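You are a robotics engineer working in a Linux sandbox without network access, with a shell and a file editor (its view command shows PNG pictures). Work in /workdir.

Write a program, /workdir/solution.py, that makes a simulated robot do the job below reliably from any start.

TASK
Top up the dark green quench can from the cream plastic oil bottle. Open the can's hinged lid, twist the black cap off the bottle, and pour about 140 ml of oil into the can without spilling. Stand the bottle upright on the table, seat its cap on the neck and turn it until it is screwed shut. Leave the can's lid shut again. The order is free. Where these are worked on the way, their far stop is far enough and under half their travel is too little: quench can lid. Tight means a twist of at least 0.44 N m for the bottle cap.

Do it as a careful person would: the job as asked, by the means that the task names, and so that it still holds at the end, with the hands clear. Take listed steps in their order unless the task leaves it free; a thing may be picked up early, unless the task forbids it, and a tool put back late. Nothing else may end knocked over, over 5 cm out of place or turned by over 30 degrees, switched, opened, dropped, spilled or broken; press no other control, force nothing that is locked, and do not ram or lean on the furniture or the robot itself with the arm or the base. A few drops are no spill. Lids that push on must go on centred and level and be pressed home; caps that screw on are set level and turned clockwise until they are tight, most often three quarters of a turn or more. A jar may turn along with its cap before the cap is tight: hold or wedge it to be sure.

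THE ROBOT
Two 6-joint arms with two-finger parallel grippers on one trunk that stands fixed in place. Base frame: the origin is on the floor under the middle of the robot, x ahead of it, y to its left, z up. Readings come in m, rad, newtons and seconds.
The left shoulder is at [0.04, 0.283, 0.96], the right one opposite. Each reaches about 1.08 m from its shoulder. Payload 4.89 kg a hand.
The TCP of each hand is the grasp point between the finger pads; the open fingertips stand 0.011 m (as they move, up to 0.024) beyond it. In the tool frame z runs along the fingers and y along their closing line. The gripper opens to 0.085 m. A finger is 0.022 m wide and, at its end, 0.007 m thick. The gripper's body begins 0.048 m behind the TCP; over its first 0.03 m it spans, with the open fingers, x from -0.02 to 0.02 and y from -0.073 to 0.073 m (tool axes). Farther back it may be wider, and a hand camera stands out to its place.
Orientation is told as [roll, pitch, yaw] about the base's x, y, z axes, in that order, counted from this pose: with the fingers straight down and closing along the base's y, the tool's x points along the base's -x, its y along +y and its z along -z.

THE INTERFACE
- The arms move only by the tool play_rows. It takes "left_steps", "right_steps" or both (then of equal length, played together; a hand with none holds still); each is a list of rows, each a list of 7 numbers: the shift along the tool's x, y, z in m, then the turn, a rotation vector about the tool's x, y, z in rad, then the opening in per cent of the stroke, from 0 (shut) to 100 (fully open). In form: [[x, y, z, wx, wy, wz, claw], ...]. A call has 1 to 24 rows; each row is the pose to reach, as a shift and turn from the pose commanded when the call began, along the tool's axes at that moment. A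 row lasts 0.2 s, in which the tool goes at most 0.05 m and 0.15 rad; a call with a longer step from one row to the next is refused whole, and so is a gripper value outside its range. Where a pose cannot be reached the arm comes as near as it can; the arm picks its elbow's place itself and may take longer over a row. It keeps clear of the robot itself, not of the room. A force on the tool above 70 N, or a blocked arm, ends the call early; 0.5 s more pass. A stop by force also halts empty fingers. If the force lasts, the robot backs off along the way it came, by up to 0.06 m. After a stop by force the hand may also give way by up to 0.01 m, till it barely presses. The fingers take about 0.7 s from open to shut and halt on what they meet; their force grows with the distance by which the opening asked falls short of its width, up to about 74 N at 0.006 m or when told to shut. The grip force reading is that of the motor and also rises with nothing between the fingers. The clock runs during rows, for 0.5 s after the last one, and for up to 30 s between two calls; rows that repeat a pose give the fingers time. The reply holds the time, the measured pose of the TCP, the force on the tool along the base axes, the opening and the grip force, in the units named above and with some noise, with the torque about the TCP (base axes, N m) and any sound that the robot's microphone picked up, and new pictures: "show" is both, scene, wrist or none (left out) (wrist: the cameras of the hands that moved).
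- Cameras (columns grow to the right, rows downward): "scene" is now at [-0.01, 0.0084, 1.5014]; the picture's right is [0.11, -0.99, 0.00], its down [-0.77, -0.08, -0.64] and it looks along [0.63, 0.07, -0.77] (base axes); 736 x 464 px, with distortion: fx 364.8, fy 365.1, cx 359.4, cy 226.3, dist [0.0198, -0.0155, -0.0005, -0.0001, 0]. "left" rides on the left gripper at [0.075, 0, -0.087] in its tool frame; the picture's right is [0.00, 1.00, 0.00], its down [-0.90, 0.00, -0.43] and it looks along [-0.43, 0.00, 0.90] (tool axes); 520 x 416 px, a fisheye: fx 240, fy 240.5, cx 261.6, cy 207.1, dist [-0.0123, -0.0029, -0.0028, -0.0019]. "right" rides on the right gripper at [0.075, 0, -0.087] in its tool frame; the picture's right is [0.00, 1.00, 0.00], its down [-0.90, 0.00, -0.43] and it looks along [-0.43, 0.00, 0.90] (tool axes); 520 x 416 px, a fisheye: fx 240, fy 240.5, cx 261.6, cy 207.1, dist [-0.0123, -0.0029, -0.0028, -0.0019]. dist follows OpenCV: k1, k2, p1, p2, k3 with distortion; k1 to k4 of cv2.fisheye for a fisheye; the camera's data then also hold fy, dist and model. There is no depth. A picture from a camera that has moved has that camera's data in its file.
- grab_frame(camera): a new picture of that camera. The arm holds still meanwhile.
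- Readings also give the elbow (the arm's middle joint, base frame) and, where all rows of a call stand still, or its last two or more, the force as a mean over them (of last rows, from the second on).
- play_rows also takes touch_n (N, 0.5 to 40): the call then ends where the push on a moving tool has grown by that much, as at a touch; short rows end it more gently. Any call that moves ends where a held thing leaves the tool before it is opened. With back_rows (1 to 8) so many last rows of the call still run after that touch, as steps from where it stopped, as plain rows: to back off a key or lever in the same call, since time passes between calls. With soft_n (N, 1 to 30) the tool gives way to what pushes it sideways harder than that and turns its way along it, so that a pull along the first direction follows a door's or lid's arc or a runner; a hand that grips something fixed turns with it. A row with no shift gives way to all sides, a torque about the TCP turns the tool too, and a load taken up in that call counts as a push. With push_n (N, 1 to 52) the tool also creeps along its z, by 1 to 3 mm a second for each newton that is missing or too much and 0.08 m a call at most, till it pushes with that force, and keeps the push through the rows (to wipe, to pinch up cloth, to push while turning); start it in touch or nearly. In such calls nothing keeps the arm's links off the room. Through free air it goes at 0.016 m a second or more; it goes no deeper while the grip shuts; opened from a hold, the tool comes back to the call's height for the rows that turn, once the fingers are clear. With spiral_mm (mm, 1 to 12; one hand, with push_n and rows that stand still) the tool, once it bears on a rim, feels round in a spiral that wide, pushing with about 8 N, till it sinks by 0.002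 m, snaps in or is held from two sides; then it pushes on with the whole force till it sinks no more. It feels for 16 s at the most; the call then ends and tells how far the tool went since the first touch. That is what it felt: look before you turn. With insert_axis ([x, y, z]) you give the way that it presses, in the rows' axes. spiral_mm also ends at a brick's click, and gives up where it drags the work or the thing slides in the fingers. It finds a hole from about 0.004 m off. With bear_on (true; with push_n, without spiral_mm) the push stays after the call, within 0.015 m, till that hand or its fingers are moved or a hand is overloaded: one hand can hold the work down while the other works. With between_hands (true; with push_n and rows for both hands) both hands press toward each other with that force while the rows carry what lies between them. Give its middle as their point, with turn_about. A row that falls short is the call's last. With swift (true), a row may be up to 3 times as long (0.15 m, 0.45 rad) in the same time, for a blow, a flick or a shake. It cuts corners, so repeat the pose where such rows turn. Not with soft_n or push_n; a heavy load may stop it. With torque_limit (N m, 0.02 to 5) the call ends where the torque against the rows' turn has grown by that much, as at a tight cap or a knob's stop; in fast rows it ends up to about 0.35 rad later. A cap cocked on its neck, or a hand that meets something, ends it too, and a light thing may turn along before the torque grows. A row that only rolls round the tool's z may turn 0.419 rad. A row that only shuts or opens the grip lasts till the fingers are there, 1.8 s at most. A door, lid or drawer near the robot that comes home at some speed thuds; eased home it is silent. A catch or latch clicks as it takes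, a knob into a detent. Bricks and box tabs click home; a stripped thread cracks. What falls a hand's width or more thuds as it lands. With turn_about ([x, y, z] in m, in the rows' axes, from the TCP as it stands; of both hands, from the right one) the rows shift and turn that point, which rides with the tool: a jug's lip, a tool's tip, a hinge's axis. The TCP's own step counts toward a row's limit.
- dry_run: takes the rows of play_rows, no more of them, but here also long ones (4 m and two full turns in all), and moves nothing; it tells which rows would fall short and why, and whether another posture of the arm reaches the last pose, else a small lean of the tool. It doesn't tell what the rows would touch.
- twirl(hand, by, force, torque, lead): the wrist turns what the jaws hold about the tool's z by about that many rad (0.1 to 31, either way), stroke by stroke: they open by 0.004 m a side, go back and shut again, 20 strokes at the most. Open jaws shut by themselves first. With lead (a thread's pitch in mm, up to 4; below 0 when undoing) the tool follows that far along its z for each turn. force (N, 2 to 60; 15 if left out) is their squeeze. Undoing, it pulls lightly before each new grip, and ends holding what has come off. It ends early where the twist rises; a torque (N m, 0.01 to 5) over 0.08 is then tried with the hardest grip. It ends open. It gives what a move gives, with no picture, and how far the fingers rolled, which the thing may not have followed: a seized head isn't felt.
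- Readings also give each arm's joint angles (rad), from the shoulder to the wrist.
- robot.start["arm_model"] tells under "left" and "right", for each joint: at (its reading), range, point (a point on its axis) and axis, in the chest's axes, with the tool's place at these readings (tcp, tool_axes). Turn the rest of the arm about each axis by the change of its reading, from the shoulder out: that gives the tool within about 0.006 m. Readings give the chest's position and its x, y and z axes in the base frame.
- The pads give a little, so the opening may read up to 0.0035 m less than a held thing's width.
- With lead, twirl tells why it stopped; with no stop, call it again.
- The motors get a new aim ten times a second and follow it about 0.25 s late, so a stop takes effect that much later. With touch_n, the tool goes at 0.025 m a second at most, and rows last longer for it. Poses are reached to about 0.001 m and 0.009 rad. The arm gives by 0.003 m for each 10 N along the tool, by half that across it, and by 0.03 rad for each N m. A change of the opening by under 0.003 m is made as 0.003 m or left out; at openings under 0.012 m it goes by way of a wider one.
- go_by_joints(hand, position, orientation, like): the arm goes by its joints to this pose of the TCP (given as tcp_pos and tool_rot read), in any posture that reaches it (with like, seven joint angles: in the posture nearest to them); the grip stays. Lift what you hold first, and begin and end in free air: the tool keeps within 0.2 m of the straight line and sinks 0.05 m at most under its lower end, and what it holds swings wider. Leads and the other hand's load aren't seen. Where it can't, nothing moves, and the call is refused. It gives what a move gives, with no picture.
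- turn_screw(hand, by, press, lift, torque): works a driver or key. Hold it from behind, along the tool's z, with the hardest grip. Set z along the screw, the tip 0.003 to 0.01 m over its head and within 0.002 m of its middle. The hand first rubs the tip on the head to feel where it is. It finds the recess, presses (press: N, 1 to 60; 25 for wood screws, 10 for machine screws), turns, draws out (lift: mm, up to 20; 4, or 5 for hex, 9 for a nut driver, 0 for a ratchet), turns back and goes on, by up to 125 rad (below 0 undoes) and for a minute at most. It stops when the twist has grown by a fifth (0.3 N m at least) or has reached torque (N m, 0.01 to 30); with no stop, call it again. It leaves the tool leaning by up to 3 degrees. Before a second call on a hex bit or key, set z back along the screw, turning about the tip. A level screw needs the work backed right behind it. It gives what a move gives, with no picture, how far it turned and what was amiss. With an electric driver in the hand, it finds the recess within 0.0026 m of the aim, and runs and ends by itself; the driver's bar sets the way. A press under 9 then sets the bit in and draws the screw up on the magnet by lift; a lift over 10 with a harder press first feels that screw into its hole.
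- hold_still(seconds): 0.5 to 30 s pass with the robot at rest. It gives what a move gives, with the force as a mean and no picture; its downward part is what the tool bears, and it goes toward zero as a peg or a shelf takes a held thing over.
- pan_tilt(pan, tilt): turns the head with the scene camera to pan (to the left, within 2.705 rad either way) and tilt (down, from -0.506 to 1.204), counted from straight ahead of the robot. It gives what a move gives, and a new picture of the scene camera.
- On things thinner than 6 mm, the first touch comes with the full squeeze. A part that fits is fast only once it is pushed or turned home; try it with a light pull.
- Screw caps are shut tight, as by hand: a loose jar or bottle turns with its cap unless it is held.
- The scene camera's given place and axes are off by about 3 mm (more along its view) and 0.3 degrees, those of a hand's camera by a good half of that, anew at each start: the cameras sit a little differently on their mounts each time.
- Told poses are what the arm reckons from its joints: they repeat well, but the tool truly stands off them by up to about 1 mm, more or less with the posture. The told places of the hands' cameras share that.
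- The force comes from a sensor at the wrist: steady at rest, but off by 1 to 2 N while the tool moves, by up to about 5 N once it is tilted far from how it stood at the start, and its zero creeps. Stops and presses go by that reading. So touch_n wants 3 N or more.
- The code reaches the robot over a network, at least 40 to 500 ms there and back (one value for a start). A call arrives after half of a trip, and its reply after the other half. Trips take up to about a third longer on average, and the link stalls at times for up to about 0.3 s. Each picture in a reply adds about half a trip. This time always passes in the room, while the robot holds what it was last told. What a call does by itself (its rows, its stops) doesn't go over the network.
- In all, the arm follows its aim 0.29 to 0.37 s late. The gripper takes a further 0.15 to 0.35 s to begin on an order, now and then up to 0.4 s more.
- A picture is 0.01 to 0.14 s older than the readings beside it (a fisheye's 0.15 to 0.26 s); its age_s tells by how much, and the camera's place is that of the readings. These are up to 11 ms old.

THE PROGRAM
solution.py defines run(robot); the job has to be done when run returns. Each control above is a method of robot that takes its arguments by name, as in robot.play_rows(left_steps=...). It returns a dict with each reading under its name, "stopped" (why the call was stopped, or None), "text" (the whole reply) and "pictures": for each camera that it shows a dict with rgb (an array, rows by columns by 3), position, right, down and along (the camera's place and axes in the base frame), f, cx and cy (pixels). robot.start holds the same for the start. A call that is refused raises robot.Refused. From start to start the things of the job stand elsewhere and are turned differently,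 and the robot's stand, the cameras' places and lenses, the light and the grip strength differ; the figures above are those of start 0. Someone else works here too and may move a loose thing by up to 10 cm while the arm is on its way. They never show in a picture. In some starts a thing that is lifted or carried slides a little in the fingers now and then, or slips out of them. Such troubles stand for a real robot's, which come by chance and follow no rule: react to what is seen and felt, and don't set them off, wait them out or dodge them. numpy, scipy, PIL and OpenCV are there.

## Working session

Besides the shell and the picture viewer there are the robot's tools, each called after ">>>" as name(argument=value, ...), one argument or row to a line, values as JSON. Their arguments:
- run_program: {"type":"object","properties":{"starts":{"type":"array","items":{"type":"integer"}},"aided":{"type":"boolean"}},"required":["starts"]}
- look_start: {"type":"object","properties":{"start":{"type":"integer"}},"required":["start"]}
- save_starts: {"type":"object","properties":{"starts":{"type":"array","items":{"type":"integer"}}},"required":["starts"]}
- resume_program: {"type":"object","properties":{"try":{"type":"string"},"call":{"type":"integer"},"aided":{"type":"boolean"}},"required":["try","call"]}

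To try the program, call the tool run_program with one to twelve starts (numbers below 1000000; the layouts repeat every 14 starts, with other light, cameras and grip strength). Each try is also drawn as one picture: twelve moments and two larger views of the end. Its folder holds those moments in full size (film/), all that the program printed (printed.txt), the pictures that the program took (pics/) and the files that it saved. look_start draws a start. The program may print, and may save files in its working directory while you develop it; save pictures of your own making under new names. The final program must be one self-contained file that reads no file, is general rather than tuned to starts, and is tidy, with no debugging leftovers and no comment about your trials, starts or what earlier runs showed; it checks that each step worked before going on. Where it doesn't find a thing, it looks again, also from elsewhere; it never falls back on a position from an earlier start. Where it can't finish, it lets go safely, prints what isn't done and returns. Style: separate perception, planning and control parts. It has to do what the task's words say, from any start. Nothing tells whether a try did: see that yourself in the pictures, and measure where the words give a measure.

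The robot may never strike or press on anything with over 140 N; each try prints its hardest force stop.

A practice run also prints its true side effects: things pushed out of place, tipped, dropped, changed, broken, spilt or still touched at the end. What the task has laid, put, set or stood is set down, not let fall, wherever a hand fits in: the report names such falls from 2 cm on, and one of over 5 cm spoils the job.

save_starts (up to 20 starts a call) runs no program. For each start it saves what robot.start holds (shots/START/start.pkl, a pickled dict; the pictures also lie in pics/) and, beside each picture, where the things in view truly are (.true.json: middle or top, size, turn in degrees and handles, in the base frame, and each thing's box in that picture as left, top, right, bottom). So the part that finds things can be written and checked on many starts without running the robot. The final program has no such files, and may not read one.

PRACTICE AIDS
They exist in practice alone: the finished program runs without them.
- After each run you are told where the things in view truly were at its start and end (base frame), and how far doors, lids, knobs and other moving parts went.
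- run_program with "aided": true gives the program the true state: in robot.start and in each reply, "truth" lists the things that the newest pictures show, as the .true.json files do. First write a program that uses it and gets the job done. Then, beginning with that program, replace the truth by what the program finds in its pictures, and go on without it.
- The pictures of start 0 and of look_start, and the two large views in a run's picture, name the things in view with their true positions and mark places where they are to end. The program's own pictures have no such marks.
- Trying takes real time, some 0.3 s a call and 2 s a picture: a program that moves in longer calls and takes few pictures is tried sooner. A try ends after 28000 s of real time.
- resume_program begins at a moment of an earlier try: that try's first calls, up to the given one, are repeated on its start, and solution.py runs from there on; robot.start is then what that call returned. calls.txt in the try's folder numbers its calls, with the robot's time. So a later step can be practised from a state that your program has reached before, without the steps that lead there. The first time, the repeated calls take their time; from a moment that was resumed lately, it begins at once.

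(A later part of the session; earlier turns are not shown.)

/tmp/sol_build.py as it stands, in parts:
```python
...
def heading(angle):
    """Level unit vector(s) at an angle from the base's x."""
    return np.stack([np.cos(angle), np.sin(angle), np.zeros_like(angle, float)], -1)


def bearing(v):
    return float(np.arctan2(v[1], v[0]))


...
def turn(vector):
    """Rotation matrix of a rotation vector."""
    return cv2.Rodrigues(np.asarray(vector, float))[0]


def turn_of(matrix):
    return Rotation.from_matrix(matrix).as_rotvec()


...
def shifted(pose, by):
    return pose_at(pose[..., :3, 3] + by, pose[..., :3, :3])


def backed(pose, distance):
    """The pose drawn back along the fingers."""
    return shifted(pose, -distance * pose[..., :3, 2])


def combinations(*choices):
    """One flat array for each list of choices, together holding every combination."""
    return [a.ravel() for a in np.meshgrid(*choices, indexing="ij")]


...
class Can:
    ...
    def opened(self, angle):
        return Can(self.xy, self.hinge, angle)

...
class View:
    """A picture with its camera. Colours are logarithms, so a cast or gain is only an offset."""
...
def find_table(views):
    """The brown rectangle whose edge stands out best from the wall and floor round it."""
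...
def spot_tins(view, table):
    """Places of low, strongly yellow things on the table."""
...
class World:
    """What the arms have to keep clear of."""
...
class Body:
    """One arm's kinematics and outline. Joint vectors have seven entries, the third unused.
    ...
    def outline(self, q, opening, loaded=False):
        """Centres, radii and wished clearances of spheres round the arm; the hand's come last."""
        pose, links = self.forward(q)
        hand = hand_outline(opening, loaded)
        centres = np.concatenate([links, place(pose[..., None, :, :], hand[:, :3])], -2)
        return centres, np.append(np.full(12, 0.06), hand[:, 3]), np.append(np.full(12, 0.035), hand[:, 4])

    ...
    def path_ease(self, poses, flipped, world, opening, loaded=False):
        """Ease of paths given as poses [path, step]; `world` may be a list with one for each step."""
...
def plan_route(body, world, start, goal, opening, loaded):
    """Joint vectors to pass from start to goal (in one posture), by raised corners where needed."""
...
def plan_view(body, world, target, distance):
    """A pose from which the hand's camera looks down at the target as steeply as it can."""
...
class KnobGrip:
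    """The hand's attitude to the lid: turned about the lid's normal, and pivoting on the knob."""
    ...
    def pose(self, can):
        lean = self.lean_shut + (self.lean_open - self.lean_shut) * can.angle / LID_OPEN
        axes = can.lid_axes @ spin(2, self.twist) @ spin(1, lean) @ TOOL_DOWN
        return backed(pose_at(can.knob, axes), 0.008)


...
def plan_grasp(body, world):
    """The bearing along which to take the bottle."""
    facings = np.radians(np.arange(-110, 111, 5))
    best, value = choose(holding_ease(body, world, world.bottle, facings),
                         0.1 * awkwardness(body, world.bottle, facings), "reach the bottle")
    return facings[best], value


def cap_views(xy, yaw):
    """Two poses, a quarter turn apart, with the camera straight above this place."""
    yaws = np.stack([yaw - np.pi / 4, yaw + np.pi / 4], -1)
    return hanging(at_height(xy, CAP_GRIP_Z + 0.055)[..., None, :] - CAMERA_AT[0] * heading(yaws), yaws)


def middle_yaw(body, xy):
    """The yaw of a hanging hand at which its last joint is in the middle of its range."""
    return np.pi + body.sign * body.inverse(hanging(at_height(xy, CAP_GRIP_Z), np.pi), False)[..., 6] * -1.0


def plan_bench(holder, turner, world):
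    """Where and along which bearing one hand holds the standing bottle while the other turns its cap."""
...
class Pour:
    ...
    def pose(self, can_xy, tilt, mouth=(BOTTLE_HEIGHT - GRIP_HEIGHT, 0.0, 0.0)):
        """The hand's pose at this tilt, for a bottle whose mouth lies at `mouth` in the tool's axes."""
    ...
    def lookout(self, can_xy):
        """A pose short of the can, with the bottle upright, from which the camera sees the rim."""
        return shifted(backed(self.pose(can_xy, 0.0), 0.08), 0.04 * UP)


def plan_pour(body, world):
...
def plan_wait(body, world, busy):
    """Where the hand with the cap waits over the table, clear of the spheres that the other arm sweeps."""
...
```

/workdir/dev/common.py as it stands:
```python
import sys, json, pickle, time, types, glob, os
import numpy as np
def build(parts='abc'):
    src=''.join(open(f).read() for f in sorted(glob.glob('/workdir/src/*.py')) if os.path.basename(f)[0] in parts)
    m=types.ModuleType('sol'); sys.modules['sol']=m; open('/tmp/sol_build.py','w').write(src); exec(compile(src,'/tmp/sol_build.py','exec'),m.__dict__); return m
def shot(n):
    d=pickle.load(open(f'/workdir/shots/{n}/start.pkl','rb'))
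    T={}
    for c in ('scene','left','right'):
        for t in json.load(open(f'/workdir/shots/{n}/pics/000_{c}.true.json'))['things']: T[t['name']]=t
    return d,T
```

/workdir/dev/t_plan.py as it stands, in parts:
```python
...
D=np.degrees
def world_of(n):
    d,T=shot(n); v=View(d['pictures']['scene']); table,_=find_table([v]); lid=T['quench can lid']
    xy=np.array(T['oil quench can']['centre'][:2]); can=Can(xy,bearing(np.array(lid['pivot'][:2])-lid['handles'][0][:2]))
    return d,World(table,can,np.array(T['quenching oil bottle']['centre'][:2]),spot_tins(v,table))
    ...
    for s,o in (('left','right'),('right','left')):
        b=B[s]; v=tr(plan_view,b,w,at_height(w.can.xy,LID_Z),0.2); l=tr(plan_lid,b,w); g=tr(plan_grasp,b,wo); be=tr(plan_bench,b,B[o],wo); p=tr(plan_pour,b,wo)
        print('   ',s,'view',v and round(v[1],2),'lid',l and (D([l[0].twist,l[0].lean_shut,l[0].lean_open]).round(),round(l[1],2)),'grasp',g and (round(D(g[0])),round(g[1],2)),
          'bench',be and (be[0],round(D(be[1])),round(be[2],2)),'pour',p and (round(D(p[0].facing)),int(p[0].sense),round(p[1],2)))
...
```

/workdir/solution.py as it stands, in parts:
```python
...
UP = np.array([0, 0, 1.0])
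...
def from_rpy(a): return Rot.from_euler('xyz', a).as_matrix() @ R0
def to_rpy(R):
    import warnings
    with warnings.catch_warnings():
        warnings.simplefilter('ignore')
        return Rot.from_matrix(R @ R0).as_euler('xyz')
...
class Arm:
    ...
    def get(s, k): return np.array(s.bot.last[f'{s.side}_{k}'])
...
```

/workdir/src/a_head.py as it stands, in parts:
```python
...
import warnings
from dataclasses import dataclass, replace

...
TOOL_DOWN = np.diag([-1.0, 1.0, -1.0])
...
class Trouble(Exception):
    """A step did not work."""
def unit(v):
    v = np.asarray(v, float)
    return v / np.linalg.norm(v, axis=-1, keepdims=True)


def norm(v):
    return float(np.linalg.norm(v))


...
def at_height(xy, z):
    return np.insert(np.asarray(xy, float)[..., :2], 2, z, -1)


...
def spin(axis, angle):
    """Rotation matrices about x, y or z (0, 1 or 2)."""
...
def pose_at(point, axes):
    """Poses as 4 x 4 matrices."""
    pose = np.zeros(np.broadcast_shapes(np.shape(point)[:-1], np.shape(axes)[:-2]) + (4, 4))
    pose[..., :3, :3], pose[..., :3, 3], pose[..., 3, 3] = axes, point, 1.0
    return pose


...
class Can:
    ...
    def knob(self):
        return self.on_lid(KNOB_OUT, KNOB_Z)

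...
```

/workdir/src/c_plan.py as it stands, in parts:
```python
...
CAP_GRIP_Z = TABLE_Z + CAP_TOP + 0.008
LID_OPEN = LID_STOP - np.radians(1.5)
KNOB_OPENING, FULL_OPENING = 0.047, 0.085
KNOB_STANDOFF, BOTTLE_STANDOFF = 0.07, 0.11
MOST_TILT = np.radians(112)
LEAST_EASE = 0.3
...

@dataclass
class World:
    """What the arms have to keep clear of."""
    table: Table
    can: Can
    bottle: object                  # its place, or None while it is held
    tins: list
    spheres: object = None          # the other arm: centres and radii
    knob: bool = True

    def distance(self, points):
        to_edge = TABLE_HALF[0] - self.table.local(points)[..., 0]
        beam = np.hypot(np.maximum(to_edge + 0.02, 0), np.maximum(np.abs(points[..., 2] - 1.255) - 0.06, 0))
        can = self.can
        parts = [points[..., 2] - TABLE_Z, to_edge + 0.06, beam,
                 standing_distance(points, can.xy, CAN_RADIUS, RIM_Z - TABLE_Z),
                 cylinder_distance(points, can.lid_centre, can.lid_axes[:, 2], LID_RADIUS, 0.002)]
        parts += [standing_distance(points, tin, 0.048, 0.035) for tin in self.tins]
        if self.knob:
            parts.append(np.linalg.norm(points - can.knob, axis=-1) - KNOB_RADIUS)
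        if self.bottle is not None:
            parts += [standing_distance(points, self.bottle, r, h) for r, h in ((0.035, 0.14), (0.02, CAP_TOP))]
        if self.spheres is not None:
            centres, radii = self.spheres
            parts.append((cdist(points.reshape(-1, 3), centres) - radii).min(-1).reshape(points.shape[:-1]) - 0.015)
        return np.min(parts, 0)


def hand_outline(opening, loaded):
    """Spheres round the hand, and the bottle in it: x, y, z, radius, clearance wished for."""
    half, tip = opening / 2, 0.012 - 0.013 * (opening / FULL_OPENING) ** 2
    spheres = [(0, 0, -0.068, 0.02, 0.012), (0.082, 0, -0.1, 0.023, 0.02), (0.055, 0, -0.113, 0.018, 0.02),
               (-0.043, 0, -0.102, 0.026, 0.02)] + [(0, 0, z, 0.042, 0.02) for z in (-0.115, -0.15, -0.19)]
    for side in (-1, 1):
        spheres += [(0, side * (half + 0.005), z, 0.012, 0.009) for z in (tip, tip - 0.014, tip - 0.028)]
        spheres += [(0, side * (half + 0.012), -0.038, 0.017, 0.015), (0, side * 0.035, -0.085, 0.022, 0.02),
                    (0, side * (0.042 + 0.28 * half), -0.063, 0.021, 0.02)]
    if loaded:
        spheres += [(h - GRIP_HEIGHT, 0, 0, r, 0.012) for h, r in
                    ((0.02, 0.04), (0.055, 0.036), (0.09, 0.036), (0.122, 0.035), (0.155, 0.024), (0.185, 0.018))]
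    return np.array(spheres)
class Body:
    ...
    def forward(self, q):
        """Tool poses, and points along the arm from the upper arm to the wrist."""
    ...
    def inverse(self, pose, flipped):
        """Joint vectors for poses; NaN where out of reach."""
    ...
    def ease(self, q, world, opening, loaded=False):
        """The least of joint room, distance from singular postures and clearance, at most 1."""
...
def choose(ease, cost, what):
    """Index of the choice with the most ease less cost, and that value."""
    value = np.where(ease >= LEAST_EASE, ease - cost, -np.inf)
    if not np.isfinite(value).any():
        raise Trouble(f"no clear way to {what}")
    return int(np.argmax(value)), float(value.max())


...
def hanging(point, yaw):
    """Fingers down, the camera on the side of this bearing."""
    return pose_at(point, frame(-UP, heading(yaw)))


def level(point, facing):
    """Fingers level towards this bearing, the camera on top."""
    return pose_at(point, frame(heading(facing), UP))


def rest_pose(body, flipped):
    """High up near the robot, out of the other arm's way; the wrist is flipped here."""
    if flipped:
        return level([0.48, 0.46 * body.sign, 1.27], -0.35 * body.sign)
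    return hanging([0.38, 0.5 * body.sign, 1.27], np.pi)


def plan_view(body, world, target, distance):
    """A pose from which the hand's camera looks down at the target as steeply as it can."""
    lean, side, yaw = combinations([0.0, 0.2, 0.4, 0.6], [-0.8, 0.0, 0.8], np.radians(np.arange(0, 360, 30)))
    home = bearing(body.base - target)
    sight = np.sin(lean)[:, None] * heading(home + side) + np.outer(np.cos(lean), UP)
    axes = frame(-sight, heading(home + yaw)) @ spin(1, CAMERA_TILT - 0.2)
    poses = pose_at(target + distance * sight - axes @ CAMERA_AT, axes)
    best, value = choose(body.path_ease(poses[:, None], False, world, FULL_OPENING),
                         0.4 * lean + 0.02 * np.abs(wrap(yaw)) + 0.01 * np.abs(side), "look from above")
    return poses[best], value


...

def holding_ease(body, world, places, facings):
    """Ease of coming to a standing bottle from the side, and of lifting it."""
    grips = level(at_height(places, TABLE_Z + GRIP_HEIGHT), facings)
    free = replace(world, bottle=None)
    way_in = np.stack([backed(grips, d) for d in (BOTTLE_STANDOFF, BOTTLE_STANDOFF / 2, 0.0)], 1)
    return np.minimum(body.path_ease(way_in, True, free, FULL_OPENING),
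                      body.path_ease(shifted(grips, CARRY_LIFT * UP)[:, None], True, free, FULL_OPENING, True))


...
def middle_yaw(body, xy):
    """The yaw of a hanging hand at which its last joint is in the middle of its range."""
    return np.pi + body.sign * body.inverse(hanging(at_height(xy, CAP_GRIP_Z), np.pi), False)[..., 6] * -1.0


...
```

```bash
cd /workdir/dev; cat > t_lid3.py <<'E'
from t_plan import *
def best(b,w,a,off=0.04):
    tw,le=combinations(np.radians(np.arange(-180,180,10)),np.radians(np.arange(-120,121,2.5)))
    can=w.can.opened(np.radians(a)); P=KnobGrip(tw,le,le).pose(can); ww=replace(w,can=can,knob=False)
    e=b.path_ease(np.stack([P,backed(P,off)],1),False,ww,KNOB_OPENING); i=e.argmax()
    return f'{a}:{e[i]:.2f}({D(tw[i]):.0f},{D(le[i]):.0f})'
for n in (3,7,11):
    d,w=world_of(n); b=Body('right',d)
    print(n,*[best(b,w,a) for a in (80,85,90,95,100,103)])
d,w=world_of(11)
for xy in ((.89,-.07),(.89,-.15),(.89,-.3),(.85,-.07)):
  for h in (-30,0,30,60):
    w.can=Can(xy,np.radians(h)); print(xy,h,*[best(b,w,a) for a in (70,80,85,90,95,100,103)])
E
python3 t_lid3.py
```

```text
3 80:1.00(-10,-95) 85:1.00(0,-98) 90:0.92(0,-100) 95:0.71(0,-105) 100:0.48(10,-108) 103:0.31(0,-112)
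7 80:1.00(-180,90) 85:1.00(-180,98) 90:0.84(-180,102) 95:0.61(-10,-105) 100:0.38(-20,-108) 103:0.27(-20,-110)
11 80:1.00(-10,-95) 85:1.00(0,-98) 90:0.84(0,-102) 95:0.61(10,-105) 100:0.38(20,-108) 103:0.28(20,-110)
(0.89, -0.07) -30 70:1.00(-170,95) 80:1.00(-150,85) 85:1.00(-140,82) 90:1.00(-130,78) 95:1.00(-120,75) 100:1.00(-120,78) 103:1.00(-120,80)
(0.89, -0.07) 0 70:1.00(10,-95) 80:0.61(10,-105) 85:0.38(-150,102) 90:0.20(70,-95) 95:0.20(80,-95) 100:0.07(-100,98) 103:-0.07(-100,100)
(0.89, -0.07) 30 70:1.00(0,-98) 80:0.57(-180,108) 85:0.27(-180,112) 90:-0.05(-160,120) 95:-0.15(120,118) 100:-1.00(-180,-120) 103:-1.00(-180,-120)
(0.89, -0.07) 60 70:1.00(-50,-80) 80:0.91(120,82) 85:0.78(120,85) 90:0.60(120,88) 95:0.46(110,90) 100:0.27(120,95) 103:0.20(110,95)
(0.89, -0.15) -30 70:1.00(-180,98) 80:1.00(-160,90) 85:1.00(-150,88) 90:1.00(-130,78) 95:1.00(-120,78) 100:1.00(-120,78) 103:1.00(-120,80)
(0.89, -0.15) 0 70:1.00(0,-98) 80:0.78(10,-100) 85:0.57(20,-102) 90:0.38(20,-108) 95:0.09(-150,110) 100:-0.06(70,-100) 103:-0.07(-100,100)
(0.89, -0.15) 30 70:1.00(-180,92) 80:0.74(-180,102) 85:0.49(-180,108) 90:0.28(160,110) 95:0.02(160,115) 100:-0.26(150,120) 103:-0.51(140,120)
(0.89, -0.15) 60 70:1.00(-180,95) 80:1.00(-40,-82) 85:1.00(130,80) 90:0.99(130,82) 95:0.81(130,85) 100:0.68(120,85) 103:0.65(120,88)
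(0.89, -0.3) -30 70:1.00(-180,88) 80:1.00(-170,92) 85:1.00(-150,88) 90:1.00(50,-80) 95:1.00(60,-80) 100:0.91(60,-82) 103:0.78(60,-85)
(0.89, -0.3) 0 70:1.00(-20,-90) 80:0.96(0,-100) 85:0.73(10,-102) 90:0.48(10,-108) 95:0.26(20,-110) 100:-0.04(-140,112) 103:-0.05(-160,120)
(0.89, -0.3) 30 70:1.00(-180,88) 80:1.00(-10,-95) 85:0.82(170,100) 90:0.63(130,90) 95:0.40(-40,-98) 100:0.27(120,95) 103:0.20(100,95)
(0.89, -0.3) 60 70:1.00(-180,90) 80:1.00(-50,-80) 85:1.00(-90,-78) 90:1.00(-90,-78) 95:1.00(-90,-78) 100:1.00(-90,-78) 103:1.00(-90,-78)
(0.85, -0.07) -30 70:1.00(-180,98) 80:1.00(-160,85) 85:1.00(-150,82) 90:1.00(-150,88) 95:1.00(-140,82) 100:1.00(-130,78) 103:1.00(-130,80)
(0.85, -0.07) 0 70:1.00(-10,-95) 80:0.86(20,-95) 85:0.66(20,-100) 90:0.47(-160,105) 95:0.34(70,-92) 100:0.33(80,-92) 103:0.20(70,-95)
(0.85, -0.07) 30 70:1.00(-170,92) 80:0.84(0,-102) 85:0.57(-180,108) 90:0.31(-180,112) 95:0.04(-180,118) 100:-0.26(-30,-120) 103:-0.03(-60,-115)
(0.85, -0.07) 60 70:1.00(-180,92) 80:1.00(-40,-82) 85:0.99(130,82) 90:0.87(130,85) 95:0.67(130,88) 100:0.55(120,88) 103:0.53(120,90)
```

```bash
cd /workdir; python3 - <<'E'
s=open('src/c_plan.py').read()
a=s.index('@dataclass\nclass KnobGrip'); b=s.index('def holding_ease')
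s=s[:a]+'''@dataclass
class KnobGrip:
    """The hand's attitude to the lid: turned about the lid's normal, and pivoting on the knob."""
    twist: object
    lean_shut: object
    lean_open: object
    widest: float

    def pose(self, can):
        lean = self.lean_shut + (self.lean_open - self.lean_shut) * can.angle / self.widest
        axes = can.lid_axes @ spin(2, self.twist) @ spin(1, lean) @ TOOL_DOWN
        return backed(pose_at(can.knob, axes), 0.008)


def plan_swing(body, world, widest):
    """How to hold the knob so that the hand can follow the lid between shut and this angle."""
    twist, shut, wide = (np.radians(a) for a in
                         combinations(np.arange(-180, 180, 10), np.arange(-60, 61, 20), np.arange(-115, 116, 2.5)))
    cans = [world.can.opened(a) for a in np.linspace(widest, 0, 7)]
    worlds = [replace(world, can=can, knob=False) for can in cans[:1] + cans + cans[-1:]]
    end = KnobGrip(twist, shut, wide, widest).pose(cans[0])
    fit = body.ease(body.inverse(end, False), worlds[0], KNOB_OPENING) >= LEAST_EASE
    twist, shut, wide = twist[fit], shut[fit], wide[fit]
    path = [KnobGrip(twist, shut, wide, widest).pose(can) for can in cans]
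    path = np.stack([backed(path[0], KNOB_STANDOFF)] + path + [backed(path[-1], KNOB_STANDOFF)], 1)
    slant = np.arccos(np.clip(-path[:, :, 2, 2], -1, 1)).max(1)
    cost = 0.08 * np.abs(np.sin(twist)) + 0.04 * (np.abs(shut) + np.abs(wide) + np.abs(wide - shut)) + 0.1 * slant
    best, value = choose(body.path_ease(path, False, worlds, KNOB_OPENING), cost, "swing the lid")
    return KnobGrip(twist[best], shut[best], wide[best], widest), value


def plan_opening(body, world):
    """The swing that opens the lid as near to its stop as the arm reaches with some ease."""
    for widest in LID_OPEN - np.radians(np.arange(0, 30, 2.5)):
        with suppress(Trouble):
            grip, value = plan_swing(body, world, widest)
            if value > 0.2:
                return grip, value - 5 * (LID_OPEN - widest)
    raise Trouble("no clear way to swing the lid")


'''+s[b:]
s=s.replace("KNOB_STANDOFF, BOTTLE_STANDOFF = 0.07, 0.11","KNOB_STANDOFF, BOTTLE_STANDOFF = 0.05, 0.11")
s=s.replace("return np.pi + body.sign * body.inverse(hanging(at_height(xy, CAP_GRIP_Z), np.pi), False)[..., 6] * -1.0","return np.pi - body.sign * body.inverse(hanging(at_height(xy, CAP_GRIP_Z), np.pi), False)[..., 6]")
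open('src/c_plan.py','w').write(s)
E
sed -i 's/^from dataclasses import/from contextlib import suppress\nfrom dataclasses import/' src/a_head.py
cd dev; sed -i 's/l=tr(plan_lid,b,w)/l=tr(plan_opening,b,w)/; s/l\[0\].lean_open\])/l[0].lean_open,l[0].widest])/' t_plan.py; time python3 t_plan.py | cut -c1-110
cat > t_flip.py <<'E'
from t_plan import *
d,w=world_of(2); b=Body('left',d)
for A,Bp in ((rest_pose(b,False),rest_pose(b,True)),(hanging([.38,.5,1.27],np.pi),level([.5,.42,1.3],-0.6)),(hanging([.4,.45,1.27],np.pi),level([.5,.35,1.3],-0.7)),(hanging([.517,.217,1.216],np.pi),level([.54,.335,1.07],-0.09))):
    q0=b.inverse(A,False); q1=b.inverse(Bp,True); Q=q0+np.linspace(0,1,21)[:,None]*(q1-q0); P=b.forward(Q)[0][:,:3,3]
    u=unit(P[-1]-P[0]); t=np.clip((P-P[0])@u,0,norm(P[-1]-P[0])); print(q0,q1,np.linalg.norm(P-P[0]-t[:,None]*u,axis=1).max(),P[:,2].min(),P[10], b.ease(np.array([q0,q1]),w,0.085))
E
python3 t_flip.py
```

```text
0 can [ 0.59  -0.126] -66 bottle [0.659 0.325] table [0.764 0.014] tins [[0.986 0.273]]
    left view 0.97 lid (array([-170.,    0.,  108.,  104.]), np.float64(0.29)) grasp (-10, 1.0) bench (array([
    right view 1.0 lid (array([-180.,    0.,   98.,  104.]), np.float64(0.85)) grasp (40, 0.98) bench (array([
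    t 1.7
1 can [ 0.792 -0.245] -80 bottle [0.67  0.146] table [0.82  0.011] tins [[0.998 0.268]]
    left view 0.87 lid None grasp (-25, 1.0) bench (array([0.622, 0.101]), -30, 0.89) pour (-35, 1, 0.71)
    right view 0.98 lid (array([-180.,    0.,   98.,  104.]), np.float64(0.85)) grasp (45, 1.0) bench (array([
    t 1.1
2 can [ 0.804 -0.159] 160 bottle [0.786 0.111] table [ 0.819 -0.088] tins [[0.69  0.194]]
    left view 0.88 lid (array([-180.,  -40.,   63.,  104.]), np.float64(0.79)) grasp (5, 0.95) bench (array([0
    right view 0.97 lid (array([-180.,    0.,   98.,  104.]), np.float64(0.85)) grasp (10, 0.95) bench (array(
    t 1.6
3 can [ 0.807 -0.194] 3 bottle [0.709 0.07 ] table [0.71  0.064] tins [[0.817 0.216]]
    left view 0.87 lid (array([-60., -40., -90.,  81.]), np.float64(-1.74)) grasp (-30, 1.0) bench (array([0.6
    right view 0.97 lid (array([  10.,    0., -108.,   99.]), np.float64(-0.15)) grasp (35, 1.0) bench (array(
    t 0.6
4 can [ 0.736 -0.295] 101 bottle [ 0.708 -0.113] table [0.724 0.013] tins [[0.819 0.135]]
    left view 0.87 lid (array([-170.,  -40.,   65.,  104.]), np.float64(0.77)) grasp (-40, 1.0) bench (array([
    right view 1.0 lid (array([-180.,    0.,   98.,  104.]), np.float64(0.85)) grasp (25, 1.0) bench (array([ 
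    t 1.1
5 can [ 0.735 -0.263] -73 bottle [0.519 0.108] table [0.721 0.006] tins [[0.764 0.266]]
    left view 0.87 lid None grasp (-50, 0.65) bench (array([0.555, 0.098]), -30, 0.9) pour (-40, 1, 0.71)
    right view 1.0 lid (array([-180.,    0.,   98.,  104.]), np.float64(0.85)) grasp (50, 1.0) bench (array([0
    t 1.3
6 can [ 0.891 -0.146] -41 bottle [0.542 0.04 ] table [ 0.756 -0.035] tins [[0.91 0.22]]
    left view 0.8 lid None grasp (-40, 1.0) bench (array([0.542, 0.04 ]), -40, 1.0) pour (-25, 1, 0.69)
    right view 0.96 lid (array([ 40., -40., -85., 104.]), np.float64(0.74)) grasp (45, 1.0) bench (array([0.54
    t 0.6
7 can [ 0.831 -0.262] 20 bottle [0.701 0.049] table [ 0.81  -0.236] tins [[ 0.812 -0.   ]]
    left view 0.79 lid None grasp (-30, 1.0) bench (array([0.673, 0.033]), -30, 0.9) pour (-45, -1, 0.72)
    right view 0.97 lid (array([   0.,    0., -110.,   99.]), np.float64(-0.17)) grasp (35, 1.0) bench (array(
    t 0.8
8 can [ 0.579 -0.277] -92 bottle [ 0.543 -0.001] table [ 0.716 -0.034] tins [[0.95  0.206]]
    left view 0.96 lid (array([ 40., -20., -95.,  96.]), np.float64(-0.37)) grasp (-40, 1.0) bench (array([ 0.
    right view 1.0 lid (array([-180.,    0.,   98.,  104.]), np.float64(0.85)) grasp (40, 1.0) bench (array([ 
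    t 1.9
9 can [ 0.852 -0.067] 135 bottle [0.584 0.104] table [ 0.755 -0.04 ] tins [[0.983 0.216]]
    left view 0.88 lid (array([-180.,  -40.,   63.,  104.]), np.float64(0.79)) grasp (-30, 1.0) bench (array([
    right view 0.96 lid (array([-170.,  -20.,   53.,  104.]), np.float64(0.79)) grasp (45, 1.0) bench (array([
    t 0.9
10 can [ 0.875 -0.238] 164 bottle [ 0.536 -0.051] table [0.715 0.012] tins [[0.814 0.124]]
    left view 0.79 lid (array([160., -60.,  45., 104.]), np.float64(0.48)) grasp (-45, 1.0) bench (array([ 0.5
    right view 0.96 lid (array([-180.,  -20.,   82.,  104.]), np.float64(0.82)) grasp (40, 1.0) bench (array([
    t 0.9
11 can [ 0.837 -0.259] -4 bottle [0.724 0.148] table [ 0.821 -0.05 ] tins [[1.051 0.216]]
    left view 0.79 lid None grasp (-20, 1.0) bench (array([0.624, 0.071]), -30, 0.87) pour (-45, -1, 0.71)
    right view 0.97 lid (array([   0.,    0., -108.,   96.]), np.float64(-0.34)) grasp (40, 1.0) bench (array(
    t 0.6
12 can [ 0.748 -0.26 ] 94 bottle [0.625 0.066] table [0.808 0.011] tins [[0.915 0.155]]
    left view 0.87 lid (array([-170.,  -40.,   65.,  104.]), np.float64(0.77)) grasp (-30, 1.0) bench (array([
    right view 0.99 lid (array([-180.,    0.,   98.,  104.]), np.float64(0.85)) grasp (40, 1.0) bench (array([
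    t 0.9
13 can [ 0.571 -0.187] -80 bottle [0.583 0.057] table [0.766 0.012] tins [[0.783 0.268]]
    left view 0.97 lid (array([ 40., -40., -92., 104.]), np.float64(0.33)) grasp (-35, 1.0) bench (array([0.58
    right view 1.0 lid (array([-180.,    0.,   98.,  104.]), np.float64(0.85)) grasp (20, 0.96) bench (array([
    t 1.8
[-0.663 -0.38  -0.     1.537  1.157  1.571 -0.663] [-1.195 -0.503 -0.     1.977 -0.097 -0.026  0.   ] 0.12980729415670603 1.2338025181343668 [0.395 0.355 1.253] [ 0.534 -2.059]
[-0.663 -0.38  -0.     1.537  1.157  1.571 -0.663] [-1.023 -0.265 -0.     2.285  3.59  -0.052  3.142] 0.1545607326174718 1.2620183349187188 [0.588 0.547 1.309] [ 0.534 -0.436]
[-0.491 -0.353 -0.     1.521  1.169  1.571 -0.491] [-0.847 -0.376 -0.     1.832 -0.115 -0.024  0.   ] 0.12254873230555237 1.24054672258219 [0.391 0.29  1.267] [1.   0.06]
[ 0.147 -0.008 -0.     1.391  1.383  1.571  0.147] [-0.314 -0.319 -0.     2.406  0.516 -1.167  0.   ] 0.16401220001843753 1.0699999999999998 [0.444 0.08  1.21 ] [1. 1.]
real	0m23.500s
user	0m22.576s
sys	0m0.879s
```

```bash
cd /workdir; python3 - <<'E'
s=open('src/c_plan.py').read()
a=s.index('def rest_pose'); b=s.index('def plan_view')
s=s[:a]+'''def rest_pose(body, flipped):
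    """High up near the robot, out of the other arm's way; the wrist is flipped here."""
    joints = [-0.4, -0.3, 0, 1.9, 0.03, -0.8, 0] if flipped else [-0.45, -0.3, 0, 1.5, 1.2, np.pi / 2, -0.45]
    return body.forward(np.array(joints, float))[0]


'''+s[b:]
open('src/c_plan.py','w').write(s)
E
cd dev; python3 t_flip.py | head -1; python3 -c "
from t_plan import *
d,w=world_of(2); b=Body('left',d); print(rest_pose(b,False),rest_pose(b,True))
print(d['text'])
"; cat ../runs/007_start0/printed.txt | cut -c1-200 | head -80
```

```text
[-0.45  -0.3   -0.     1.5    1.2    1.571 -0.45 ] [-0.4  -0.3  -0.    1.9   0.03 -0.8  -0.  ] 0.17337489627473393 1.2417776469484727 [0.451 0.204 1.297] [1. 1.]
[[-1.     0.     0.     0.424]
 [-0.     1.     0.     0.447]
 [ 0.     0.    -1.     1.266]
 [ 0.     0.     0.     1.   ]] [[-0.001 -0.362  0.932  0.583]
 [-0.    -0.932 -0.362  0.313]
 [ 1.    -0.001  0.001  1.255]
 [ 0.     0.     0.     1.   ]]
time_s: 0.0
left_tcp_pos: [0.3529, 0.1616, 1.2967]
left_tool_rot: [0.0, 0.0, 0.0]
left_ft_force: [0.0, 0.0, 0.0]
left_ft_torque: [0.0, 0.0, 0.0]
left_grip_width: 0.0852
left_grasp_force: 0.0
left_joint angles: [0.374, -0.211, 0.0, 1.353, 1.14, 1.571, 0.374]
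left_elbow: [-0.0258, 0.446, 1.3759]
right_tcp_pos: [0.3583, -0.1488, 1.3036]
right_tool_rot: [0.0, -0.002, 0.002]
right_ft_force: [0.0, 0.0, 0.0]
right_ft_torque: [0.0, 0.0, 0.0]
right_grip_width: 0.0852
right_grasp_force: 0.0
right_joint angles: [0.4, -0.176, 0.0, 1.307, 1.131, 1.571, 0.398]
right_elbow: [-0.011, -0.443, 1.3781]
chest position: [-0.0001, 0.0, 0.9599]
chest axes: [[1.0, 0.0004, 0.0], [-0.0004, 1.0, 0.0], [0.0, 0.0, 1.0]]
head pan, tilt: [-0.072, 0.763]
still rows [-2.96, -2.98, -3.0, -2.98, -2.96, -2.97]
[0, 0, 0.004] 208.6 [-2.87, -2.74, -2.99, -3.01, -2.86, -2.85, -2.74, -3.16] -2.9025
[0, 0, -0.004] 227.6 [-3.0, -3.16, -2.98, -3.03, -3.08, -3.05, -2.99, -3.27] -3.0700000000000003
[0.004, 0, 0] 246.6 [-2.78, -3.08, -3.04, -3.0, -2.9, -3.03, -2.96, -2.94] -2.9662499999999996
60 252.1 [ 1.54 -3.27 -3.37] 59.86 [-0.08  0.13  0.3 ]
72 256.6 [ 1.69 -3.24 -3.07] 71.89 [-0.08  0.2   0.28]
74 260.4 [ 1.56 -3.08 -2.93] 73.9 [-0.06  0.18  0.28]
76 264.1 [ 1.58 -3.22 -3.39] 75.79 [-0.07  0.09  0.29]
76 266.8 [ 1.56 -3.2  -3.4 ] 75.79 [-0.06  0.14  0.32]
76 269.5 [ 1.57 -3.23 -3.39] 75.79 [-0.07  0.11  0.33]
76 272.2 [ 1.58 -3.22 -3.38] 75.79 [-0.06  0.15  0.31]
78 275.9 [ 1.66 -3.3  -3.28] 78.03 [-0.04  0.14  0.32]
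78 278.7 [ 1.67 -3.31 -3.25] 78.03 [-0.03  0.18  0.32]
78 281.4 [ 1.69 -3.29 -3.29] 78.03 [-0.03  0.16  0.36]
78 284.1 [ 1.68 -3.31 -3.28] 78.03 [-0.04  0.13  0.32]
80 287.8 [ 1.82 -3.23 -3.23] 79.69 [-0.04  0.15  0.31]
80 290.5 [ 1.88 -3.23 -3.25] 79.69 [-0.05  0.1   0.27]
80 293.2 [ 1.84 -3.2  -3.22] 79.69 [-0.04  0.14  0.29]
80 295.9 [ 1.82 -3.19 -3.26] 79.69 [-0.04  0.14  0.28]
82 299.7 [ 1.47 -3.26 -2.83] 81.81 [-0.03  0.19  0.35]
82 302.4 [ 1.46 -3.25 -2.74] 81.81 [-0.02  0.19  0.35]
82 305.1 [ 1.47 -3.27 -2.68] 81.81 [-0.02  0.18  0.34]
82 307.8 [ 1.46 -3.25 -2.67] 81.81 [-0.02  0.16  0.36]
84 311.6 [ 1.81 -3.33 -2.99] 83.93 [-0.04  0.11  0.34]
84 314.3 [ 1.81 -3.34 -2.92] 83.93 [-0.05  0.08  0.34]
84 317.0 [ 1.84 -3.36 -2.84] 83.93 [-0.04  0.14  0.31]
84 319.7 [ 1.86 -3.36 -2.81] 83.93 [-0.05  0.11  0.34]
60 325.2 [ 1.56 -3.27 -2.08]
0 332.3 [ 1.61 -3.18 -1.98]
still rows [-1.97, -1.96, -1.99, -1.98, -1.99, -1.96]
[0, 0, 0.004] 360.7 [-1.92, -2.39, -2.16, -2.1, -2.44, -2.48, -2.23, -2.05] -2.22125
[0, 0, -0.004] 379.7 [-2.4, -2.62, -2.37, -2.65, -2.77, -2.49, -2.28, -2.17] -2.46875
[0.004, 0, 0] 398.7 [-2.45, -2.42, -2.22, -2.4, -2.35, -2.25, -2.31, -2.38] -2.3475
```

```bash
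cd /workdir; cat > src/d_control.py <<'E'
# ======================================================================================
# Control
# ======================================================================================

ROWS_A_CALL = 20


class Link:
    """The robot and its latest readings."""

    def __init__(self, robot):
        self.robot, self.readings = robot, robot.start

    def call(self, name, **arguments):
        reply = getattr(self.robot, name)(**arguments)
        if "left_tcp_pos" in reply:
            self.readings = reply
        return reply

    def look(self, camera, settle=True):
        if settle:
            self.call("hold_still", seconds=0.5)
        return View(self.call("grab_frame", camera=camera)["pictures"][camera])


class Arm:
    def __init__(self, link, side):
        self.link, self.side = link, side
        self.body = Body(side, link.readings)
        self.aim = self.pose                 # the pose last commanded
        self.opening = FULL_OPENING          # the opening last commanded

    def reading(self, name):
        return np.asarray(self.link.readings[f"{self.side}_{name}"], float)

    @property
    def pose(self):
        return pose_at(self.reading("tcp_pos"), from_rpy(self.reading("tool_rot")))

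    @property
    def joints(self):
        return self.reading("joint angles")

    @property
    def flipped(self):
        return self.joints[5] < 0

    @property
    def width(self):
        return float(self.reading("grip_width"))

    def spheres(self, loaded=False):
        return self.body.outline(self.joints, self.width, loaded)[:2]

    def look(self, settle=True):
        return self.link.look(self.side, settle)

    def force(self, seconds=0.5):
        self.link.call("hold_still", seconds=seconds)
        return self.reading("mean force")

    def play(self, poses, opening=None, **options):
        """Go through the poses, one a row. Returns why the robot stopped early, or None."""
        if opening is not None:
            self.opening = opening
        claw = float(np.clip(100 * self.opening / FULL_OPENING, 0, 100))
        for first in range(0, len(poses), ROWS_A_CALL):
            part = np.asarray(poses[first:first + ROWS_A_CALL])
            steps = np.linalg.inv(self.aim) @ part
            rows = np.column_stack([steps[:, :3, 3], turn_of(steps[:, :3, :3]), np.full(len(part), claw)])
            stopped = self.link.call("play_rows", **{f"{self.side}_steps": rows.tolist()}, **options)["stopped"]
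            self.aim = self.pose if stopped or "push_n" in options else part[-1]
            if stopped:
                return stopped
        return None

    def follow(self, poses, opening=None):
        """Go through the poses and make sure of having arrived."""
        stopped = self.play(poses, opening)
        if not stopped and not self.is_at(poses[-1]):
            self.link.call("hold_still", seconds=1.0)
        if stopped or not self.is_at(poses[-1]):
            self.aim = self.pose
            raise Trouble(f"the {self.side} arm did not get there ({stopped or 'it fell short'})")

    def is_at(self, pose):
        miss = np.linalg.inv(pose) @ self.pose
        return norm(miss[:3, 3]) < 0.006 and norm(turn_of(miss[:3, :3])) < 0.05

    def line(self, goal, step):
        """Poses along the straight way to the goal, about `step` apart."""
        shift, swing = goal[:3, 3] - self.aim[:3, 3], turn_of(self.aim[:3, :3].T @ goal[:3, :3])
        count = int(max(norm(shift), norm(swing) / 3) / step) + 1
        return [pose_at(self.aim[:3, 3] + k * shift, self.aim[:3, :3] @ turn(k * swing))
                for k in np.arange(1, count + 1) / count]

    def move(self, goal, step=0.02, opening=None):
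        self.follow(self.line(goal, step), opening)

    def trim(self, goal):
        """Take out what the arm lags behind its aim, so that it truly stands at the goal."""
        for _ in range(2):
            self.link.call("hold_still", seconds=0.5)
            self.play(self.line(goal @ np.linalg.inv(self.pose) @ self.aim, 0.01))

    def set_opening(self, opening):
        self.play([self.aim] * 4, opening)

    def travel(self, goal, flipped, world, opening=None, loaded=False, step=0.044):
        """Go to a pose along a clear way, flipping the wrist at the resting place if need be."""
        if flipped != self.flipped:
            self.travel(rest_pose(self.body, self.flipped), self.flipped, world, opening)
            self.flip()
        end = self.body.inverse(goal, flipped)
        if np.isnan(end).any():
            raise Trouble(f"out of the {self.side} arm's reach")
        corners = np.array(plan_route(self.body, world, self.joints, end, max(self.width, opening or 0.0), loaded))
        fine = np.concatenate([np.linspace(a, b, 100, endpoint=False) for a, b in zip(corners, corners[1:])] + [[end]])
        poses = self.body.forward(fine)[0]
        poses = poses + (self.aim - poses[0]) * np.linspace(1, 0, len(poses))[:, None, None] * [0, 0, 0, 1]
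        hops = np.linalg.inv(poses[:-1]) @ poses[1:]
        covered = np.cumsum(np.maximum(np.linalg.norm(hops[:, :3, 3], axis=1),
                                       np.linalg.norm(turn_of(hops[:, :3, :3]), axis=1) / 2.8))
        marks = np.linspace(0, covered[-1], int(covered[-1] / (0.9 * step)) + 2)[1:-1]
        self.follow(list(poses[np.searchsorted(covered, marks) + 1]) + [goal], opening)

    def flip(self):
        flipped = not self.flipped
        goal = rest_pose(self.body, flipped)
        self.link.call("go_by_joints", hand=self.side, position=goal[:3, 3].tolist(),
                       orientation=to_rpy(goal[:3, :3]).tolist(), like=self.body.inverse(goal, flipped).tolist())
        self.link.call("hold_still", seconds=0.5)
        self.aim = self.pose
        if self.flipped != flipped or not self.is_at(goal):
            raise Trouble(f"the {self.side} wrist did not flip")

    def twirl(self, **arguments):
        reply = self.link.call("twirl", hand=self.side, **arguments)
        self.link.call("hold_still", seconds=0.5)
        self.aim = self.pose
        return reply


E
cat > dev/x1.py <<'E'
import pickle
np.set_printoptions(precision=4, suppress=True)
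SAVED = []
def truth(link):
    t = link.call('grab_frame', camera='scene')['truth'] if link.readings is not link.robot.start else link.readings['truth']
    return {x['name']: x for x in (t['things'] if isinstance(t, dict) else t)}
class X:
    def __init__(s, robot):
        s.link = Link(robot); s.arms = {k: Arm(s.link, k) for k in ('left', 'right')}; s.T = {}
        s.note(robot.start)
        call = s.link.call
        def spy(name, **kw):
            r = call(name, **kw)
            s.note(r)
            if r.get('stopped') or name in ('twirl', 'go_by_joints') or 'sound' in r['text'] or 'hear' in r['text']:
                print('   [%s]' % name, [l for l in r['text'].split('\n') if not l.startswith(('left_', 'right_', 'chest', 'head', 'left joints', 'right joints'))])
            s.last = r
            return r
        s.link.call = spy
    def note(s, r):
        t = r.get('truth') or []
        for x in (t['things'] if isinstance(t, dict) else t): s.T[x['name']] = x
    def look(s, arm, label, settle=True, **extra):
        v = arm.look(settle); pic = s.last['pictures'][arm.side]
        SAVED.append(dict(label=label, pic=pic, T=dict(s.T), pose=arm.pose, side=arm.side, time=s.last.get('time_s'), width=arm.width, **extra))
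        return v
    def can(s):
        lid = s.T['quench can lid']; ax = np.array(lid['axis']); xy = np.array(s.T['oil quench can']['centre'][:2])
        h = bearing(np.cross(ax, UP))
        if heading(h)[:2] @ (np.array(lid['pivot'][:2]) - xy) < 0: h += np.pi
        return Can(np.array(lid['pivot'][:2]) - HINGE_OUT * heading(h)[:2], h, np.radians(lid['now']))
    def bottle(s): return np.array(s.T['quenching oil bottle']['centre'][:2])
    def other(s, arm): return s.arms['left' if arm.side == 'right' else 'right']
    def go(s, arm, goal, flipped, **kw): arm.travel(goal, flipped, replace(s.w, spheres=s.other(arm).spheres()), **kw)
    def rest(s, arm): s.go(arm, rest_pose(arm.body, arm.flipped), arm.flipped)
    def swing(s, arm, grip, a0, a1):
        can = s.w.can
        s.go(arm, backed(grip.pose(can), KNOB_STANDOFF), False, opening=KNOB_OPENING)
        s.look(arm, 'knob_standoff'); s.w.can = can = s.can()
        arm.move(grip.pose(can), 0.015); f0 = arm.force(); arm.set_opening(0.0204); print('knob width', arm.width, arm.reading('grasp_force'), arm.force() - f0)
        A = np.linspace(can.angle, a1, 5)
        for a, b in zip(A, A[1:]):
            arm.follow([grip.pose(can.opened(x)) for x in np.linspace(a, b, 7)[1:]]); print('  ', round(np.degrees(b)), arm.force() - f0, arm.width)
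        s.w.can = can.opened(a1)
        arm.set_opening(KNOB_OPENING); arm.move(backed(arm.aim, KNOB_STANDOFF)); s.look(arm, 'knob_after'); print('lid now', s.T['quench can lid']['now'], s.T['oil quench can'])
    def run(s):
        v = View(s.link.readings['pictures']['scene']); table = find_table([v])[0]
        s.w = w = World(table, s.can(), s.bottle(), spot_tins(v, table)); L, R = s.arms['left'], s.arms['right']
        s.rest(L)
        s.go(R, plan_view(R.body, w, at_height(w.can.xy, LID_Z), 0.2)[0], False); s.look(R, 'lid_top'); w.can = s.can()
        grip, _ = plan_opening(R.body, w); print(grip)
        s.swing(R, grip, 0, grip.widest)
        s.go(R, plan_view(R.body, w, at_height(w.can.xy, LID_Z), 0.24)[0], False, opening=FULL_OPENING); s.look(R, 'open_top'); w.can = s.can()
        plans = []
        for H in (L, R):
            with suppress(Trouble):
                g, b, p = plan_grasp(H.body, w), plan_bench(H.body, s.other(H).body, w), plan_pour(H.body, w)
                plans.append((g[-1] + b[-1] + p[-1], H, g[0], b[:2], p[0]))
        _, H, facing, (xy, bench), pour = max(plans, key=lambda p: p[0]); C = s.other(H); print('holder', H.side, facing, xy, bench, pour)
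        s.rest(C)
        for k in range(3):
            hold = level(at_height(w.bottle, TABLE_Z + GRIP_HEIGHT), facing)
            s.go(H, backed(hold, BOTTLE_STANDOFF), True, opening=FULL_OPENING); s.look(H, 'bottle_standoff')
            moved = norm(s.bottle() - w.bottle); w.bottle = s.bottle()
            if moved < 0.01: break
            print('MOVED', moved); facing = plan_grasp(H.body, w)[0]
        xy, bench, _ = plan_bench(H.body, C.body, w)
        hold = level(at_height(w.bottle, TABLE_Z + GRIP_HEIGHT), facing)
        H.move(hold); s.look(H, 'bottle_between'); H.set_opening(0.0); print('bottle', H.width); s.look(H, 'bottle_held')
        if norm(xy - w.bottle) > 0.005:
            w.bottle = None
            H.move(shifted(hold, CARRY_LIFT * UP), 0.01); s.look(H, 'bottle_lifted')
            hold = level(at_height(xy, TABLE_Z + GRIP_HEIGHT), bench)
            s.go(H, shifted(hold, CARRY_LIFT * UP), True, loaded=True, step=0.025); s.look(H, 'bottle_carried')
            H.move(shifted(hold, 0.025 * UP)); print(H.play(H.line(shifted(hold, -0.004 * UP), 0.002), touch_n=4), H.pose[:3, 3])
            H.set_opening(FULL_OPENING); H.move(hold); H.set_opening(0.0); s.look(H, 'bottle_held')
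        w.bottle = xy
        yaw = middle_yaw(C.body, xy)
        for p in cap_views(xy, yaw): s.go(C, p, False, opening=0.06); s.look(C, 'cap_top')
        cap = np.array(s.T['bottle cap']['centre'][:2]); print('cap', cap, hold[:3, 3])
        top = hanging(at_height(cap, CAP_GRIP_Z), yaw)
        C.move(shifted(top, 0.045 * UP)); C.move(top, 0.01); C.trim(top); f0 = C.force(); s.look(H, 'cap_between'); C.set_opening(0.0); print('cap', C.width, C.force() - f0)
        s.look(C, 'cap_gripped')
        for k in range(3):
            r = C.twirl(by=-8.0, force=40, torque=2.0, lead=-3.0)
            if r['stopped']: break
        C.opening = 0.0; off = C.pose; print('off', off[:3, 3], C.joints, C.width); s.look(C, 'cap_off'); s.look(H, 'cap_off_side')
        C.move(shifted(off, 0.045 * UP), 0.008); s.look(C, 'cap_lifted'); s.look(H, 'open_held')
        s.go(C, cap_views(xy, yaw)[0], False); s.look(C, 'mouth_top')
        path = np.array([shifted(hold, CARRY_LIFT * UP), pour.lookout(w.can.xy)] + [pour.pose(w.can.xy, t) for t in np.linspace(0, MOST_TILT, 4)])
        q = H.body.inverse(path, True); q = np.concatenate([np.linspace(q[0], q[1], 6), q[2:]]); c, r, _ = H.body.outline(q, 0.07, True)
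        wait = plan_wait(C.body, w, (c.reshape(-1, 3), np.tile(r, len(c)))); print('wait', wait[:3, 3]); s.go(C, wait, False); s.look(C, 'cap_wait')
        w.bottle = None
        H.move(shifted(hold, CARRY_LIFT * UP), 0.01); s.look(H, 'open_lifted')
        s.go(H, pour.lookout(w.can.xy), True, loaded=True, step=0.025); s.look(H, 'lookout'); w.can = s.can()
        H.move(pour.pose(w.can.xy, 0.0)); s.look(H, 'pour', tilt=0.0)
        def tilt_to(a, b): H.follow([pour.pose(w.can.xy, np.radians(t)) for t in np.linspace(a, b, int(abs(b - a) / 4) + 2)[1:]])
        tilt_to(0, 45); a = 45; ml = 0.0; rate = 0.0; t = s.link.readings['time_s']
        while a < 110:
            f1 = H.force()[2]; t1 = s.link.readings['time_s']; s.look(H, 'pour', False, tilt=a); f2 = H.force(1.5)[2]; t2 = s.link.readings['time_s']
            new = (f2 - f1) / (t2 - t1 - 0.5) / 9.81 / 0.88 * 1000
            if new > 3.5 or ml > 0: ml += new * (t2 - t)
            t = t2; print('  tilt', a, 'rate', round(new, 1), 'ml', round(ml), f1, f2, t2)
            if ml + 1.5 * new > 135: break
            b = a + (3 if ml == 0 else 1.5 if new < 5 else 0.7); tilt_to(a, b); a = b
        tilt_to(a, a - 15); s.link.call('hold_still', seconds=2); s.look(H, 'pour', tilt=a - 15); tilt_to(a - 15, 45); s.link.call('hold_still', seconds=3); s.look(H, 'pour', tilt=45)
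        tilt_to(45, 0); H.move(pour.lookout(w.can.xy)); s.look(H, 'lookout')
        s.go(H, shifted(hold, CARRY_LIFT * UP), True, loaded=True, step=0.025); s.look(H, 'open_lifted')
        H.move(shifted(hold, 0.025 * UP)); print(H.play(H.line(shifted(hold, -0.004 * UP), 0.002), touch_n=4), H.pose[:3, 3], hold[:3, 3])
        H.set_opening(FULL_OPENING); H.move(hold); H.set_opening(0.0); s.look(H, 'open_held'); w.bottle = xy
        s.go(C, cap_views(xy, yaw)[0], False); s.look(C, 'mouth_top')
        b = s.T['quenching oil bottle']; print(b, s.T['bottle cap'], C.pose[:3, 3])
        seat = hanging(at_height(s.bottle(), off[2, 3]), yaw)
        C.move(shifted(seat, 0.04 * UP)); C.move(shifted(seat, 0.012 * UP), 0.01); C.trim(shifted(seat, 0.012 * UP)); s.look(H, 'cap_over'); s.look(C, 'cap_over_top'); print(s.T['bottle cap'])
        f0 = C.force(); print(C.play(C.line(shifted(seat, -0.008 * UP), 0.002), touch_n=5), C.pose[:3, 3] - off[:3, 3], C.force() - f0); s.look(H, 'cap_seated'); print(s.T['bottle cap'])
        for k in range(3):
            r = C.twirl(by=8.0, force=30, torque=0.8, lead=3.0); print(C.pose[:3, 3], C.width); s.look(H, 'cap_shut'); print(s.T['bottle cap'], s.T['quenching oil bottle'])
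            if r['stopped']: break
        C.set_opening(0.06); C.move(shifted(C.aim, 0.06 * UP)); s.look(H, 'cap_done'); s.rest(C)
        H.set_opening(FULL_OPENING); H.move(backed(hold, BOTTLE_STANDOFF)); s.look(H, 'bottle_left'); s.rest(H)
        s.go(R, plan_view(R.body, w, at_height(w.can.xy, LID_Z), 0.24)[0], False, opening=FULL_OPENING); s.look(R, 'open_top_after'); w.can = s.can(); print('lid', np.degrees(w.can.angle))
        grip, _ = plan_swing(R.body, w, w.can.angle)
        s.swing(R, grip, w.can.angle, 0.0)
        s.rest(R)
def run(robot):
    try: X(robot).run()
    finally: pickle.dump(SAVED, open('saved.pkl', 'wb'))
E
cat src/[a-d]_*.py dev/x1.py > solution.py; python3 -m pyflakes solution.py 2>/dev/null | head
```

```text
(no output)
```

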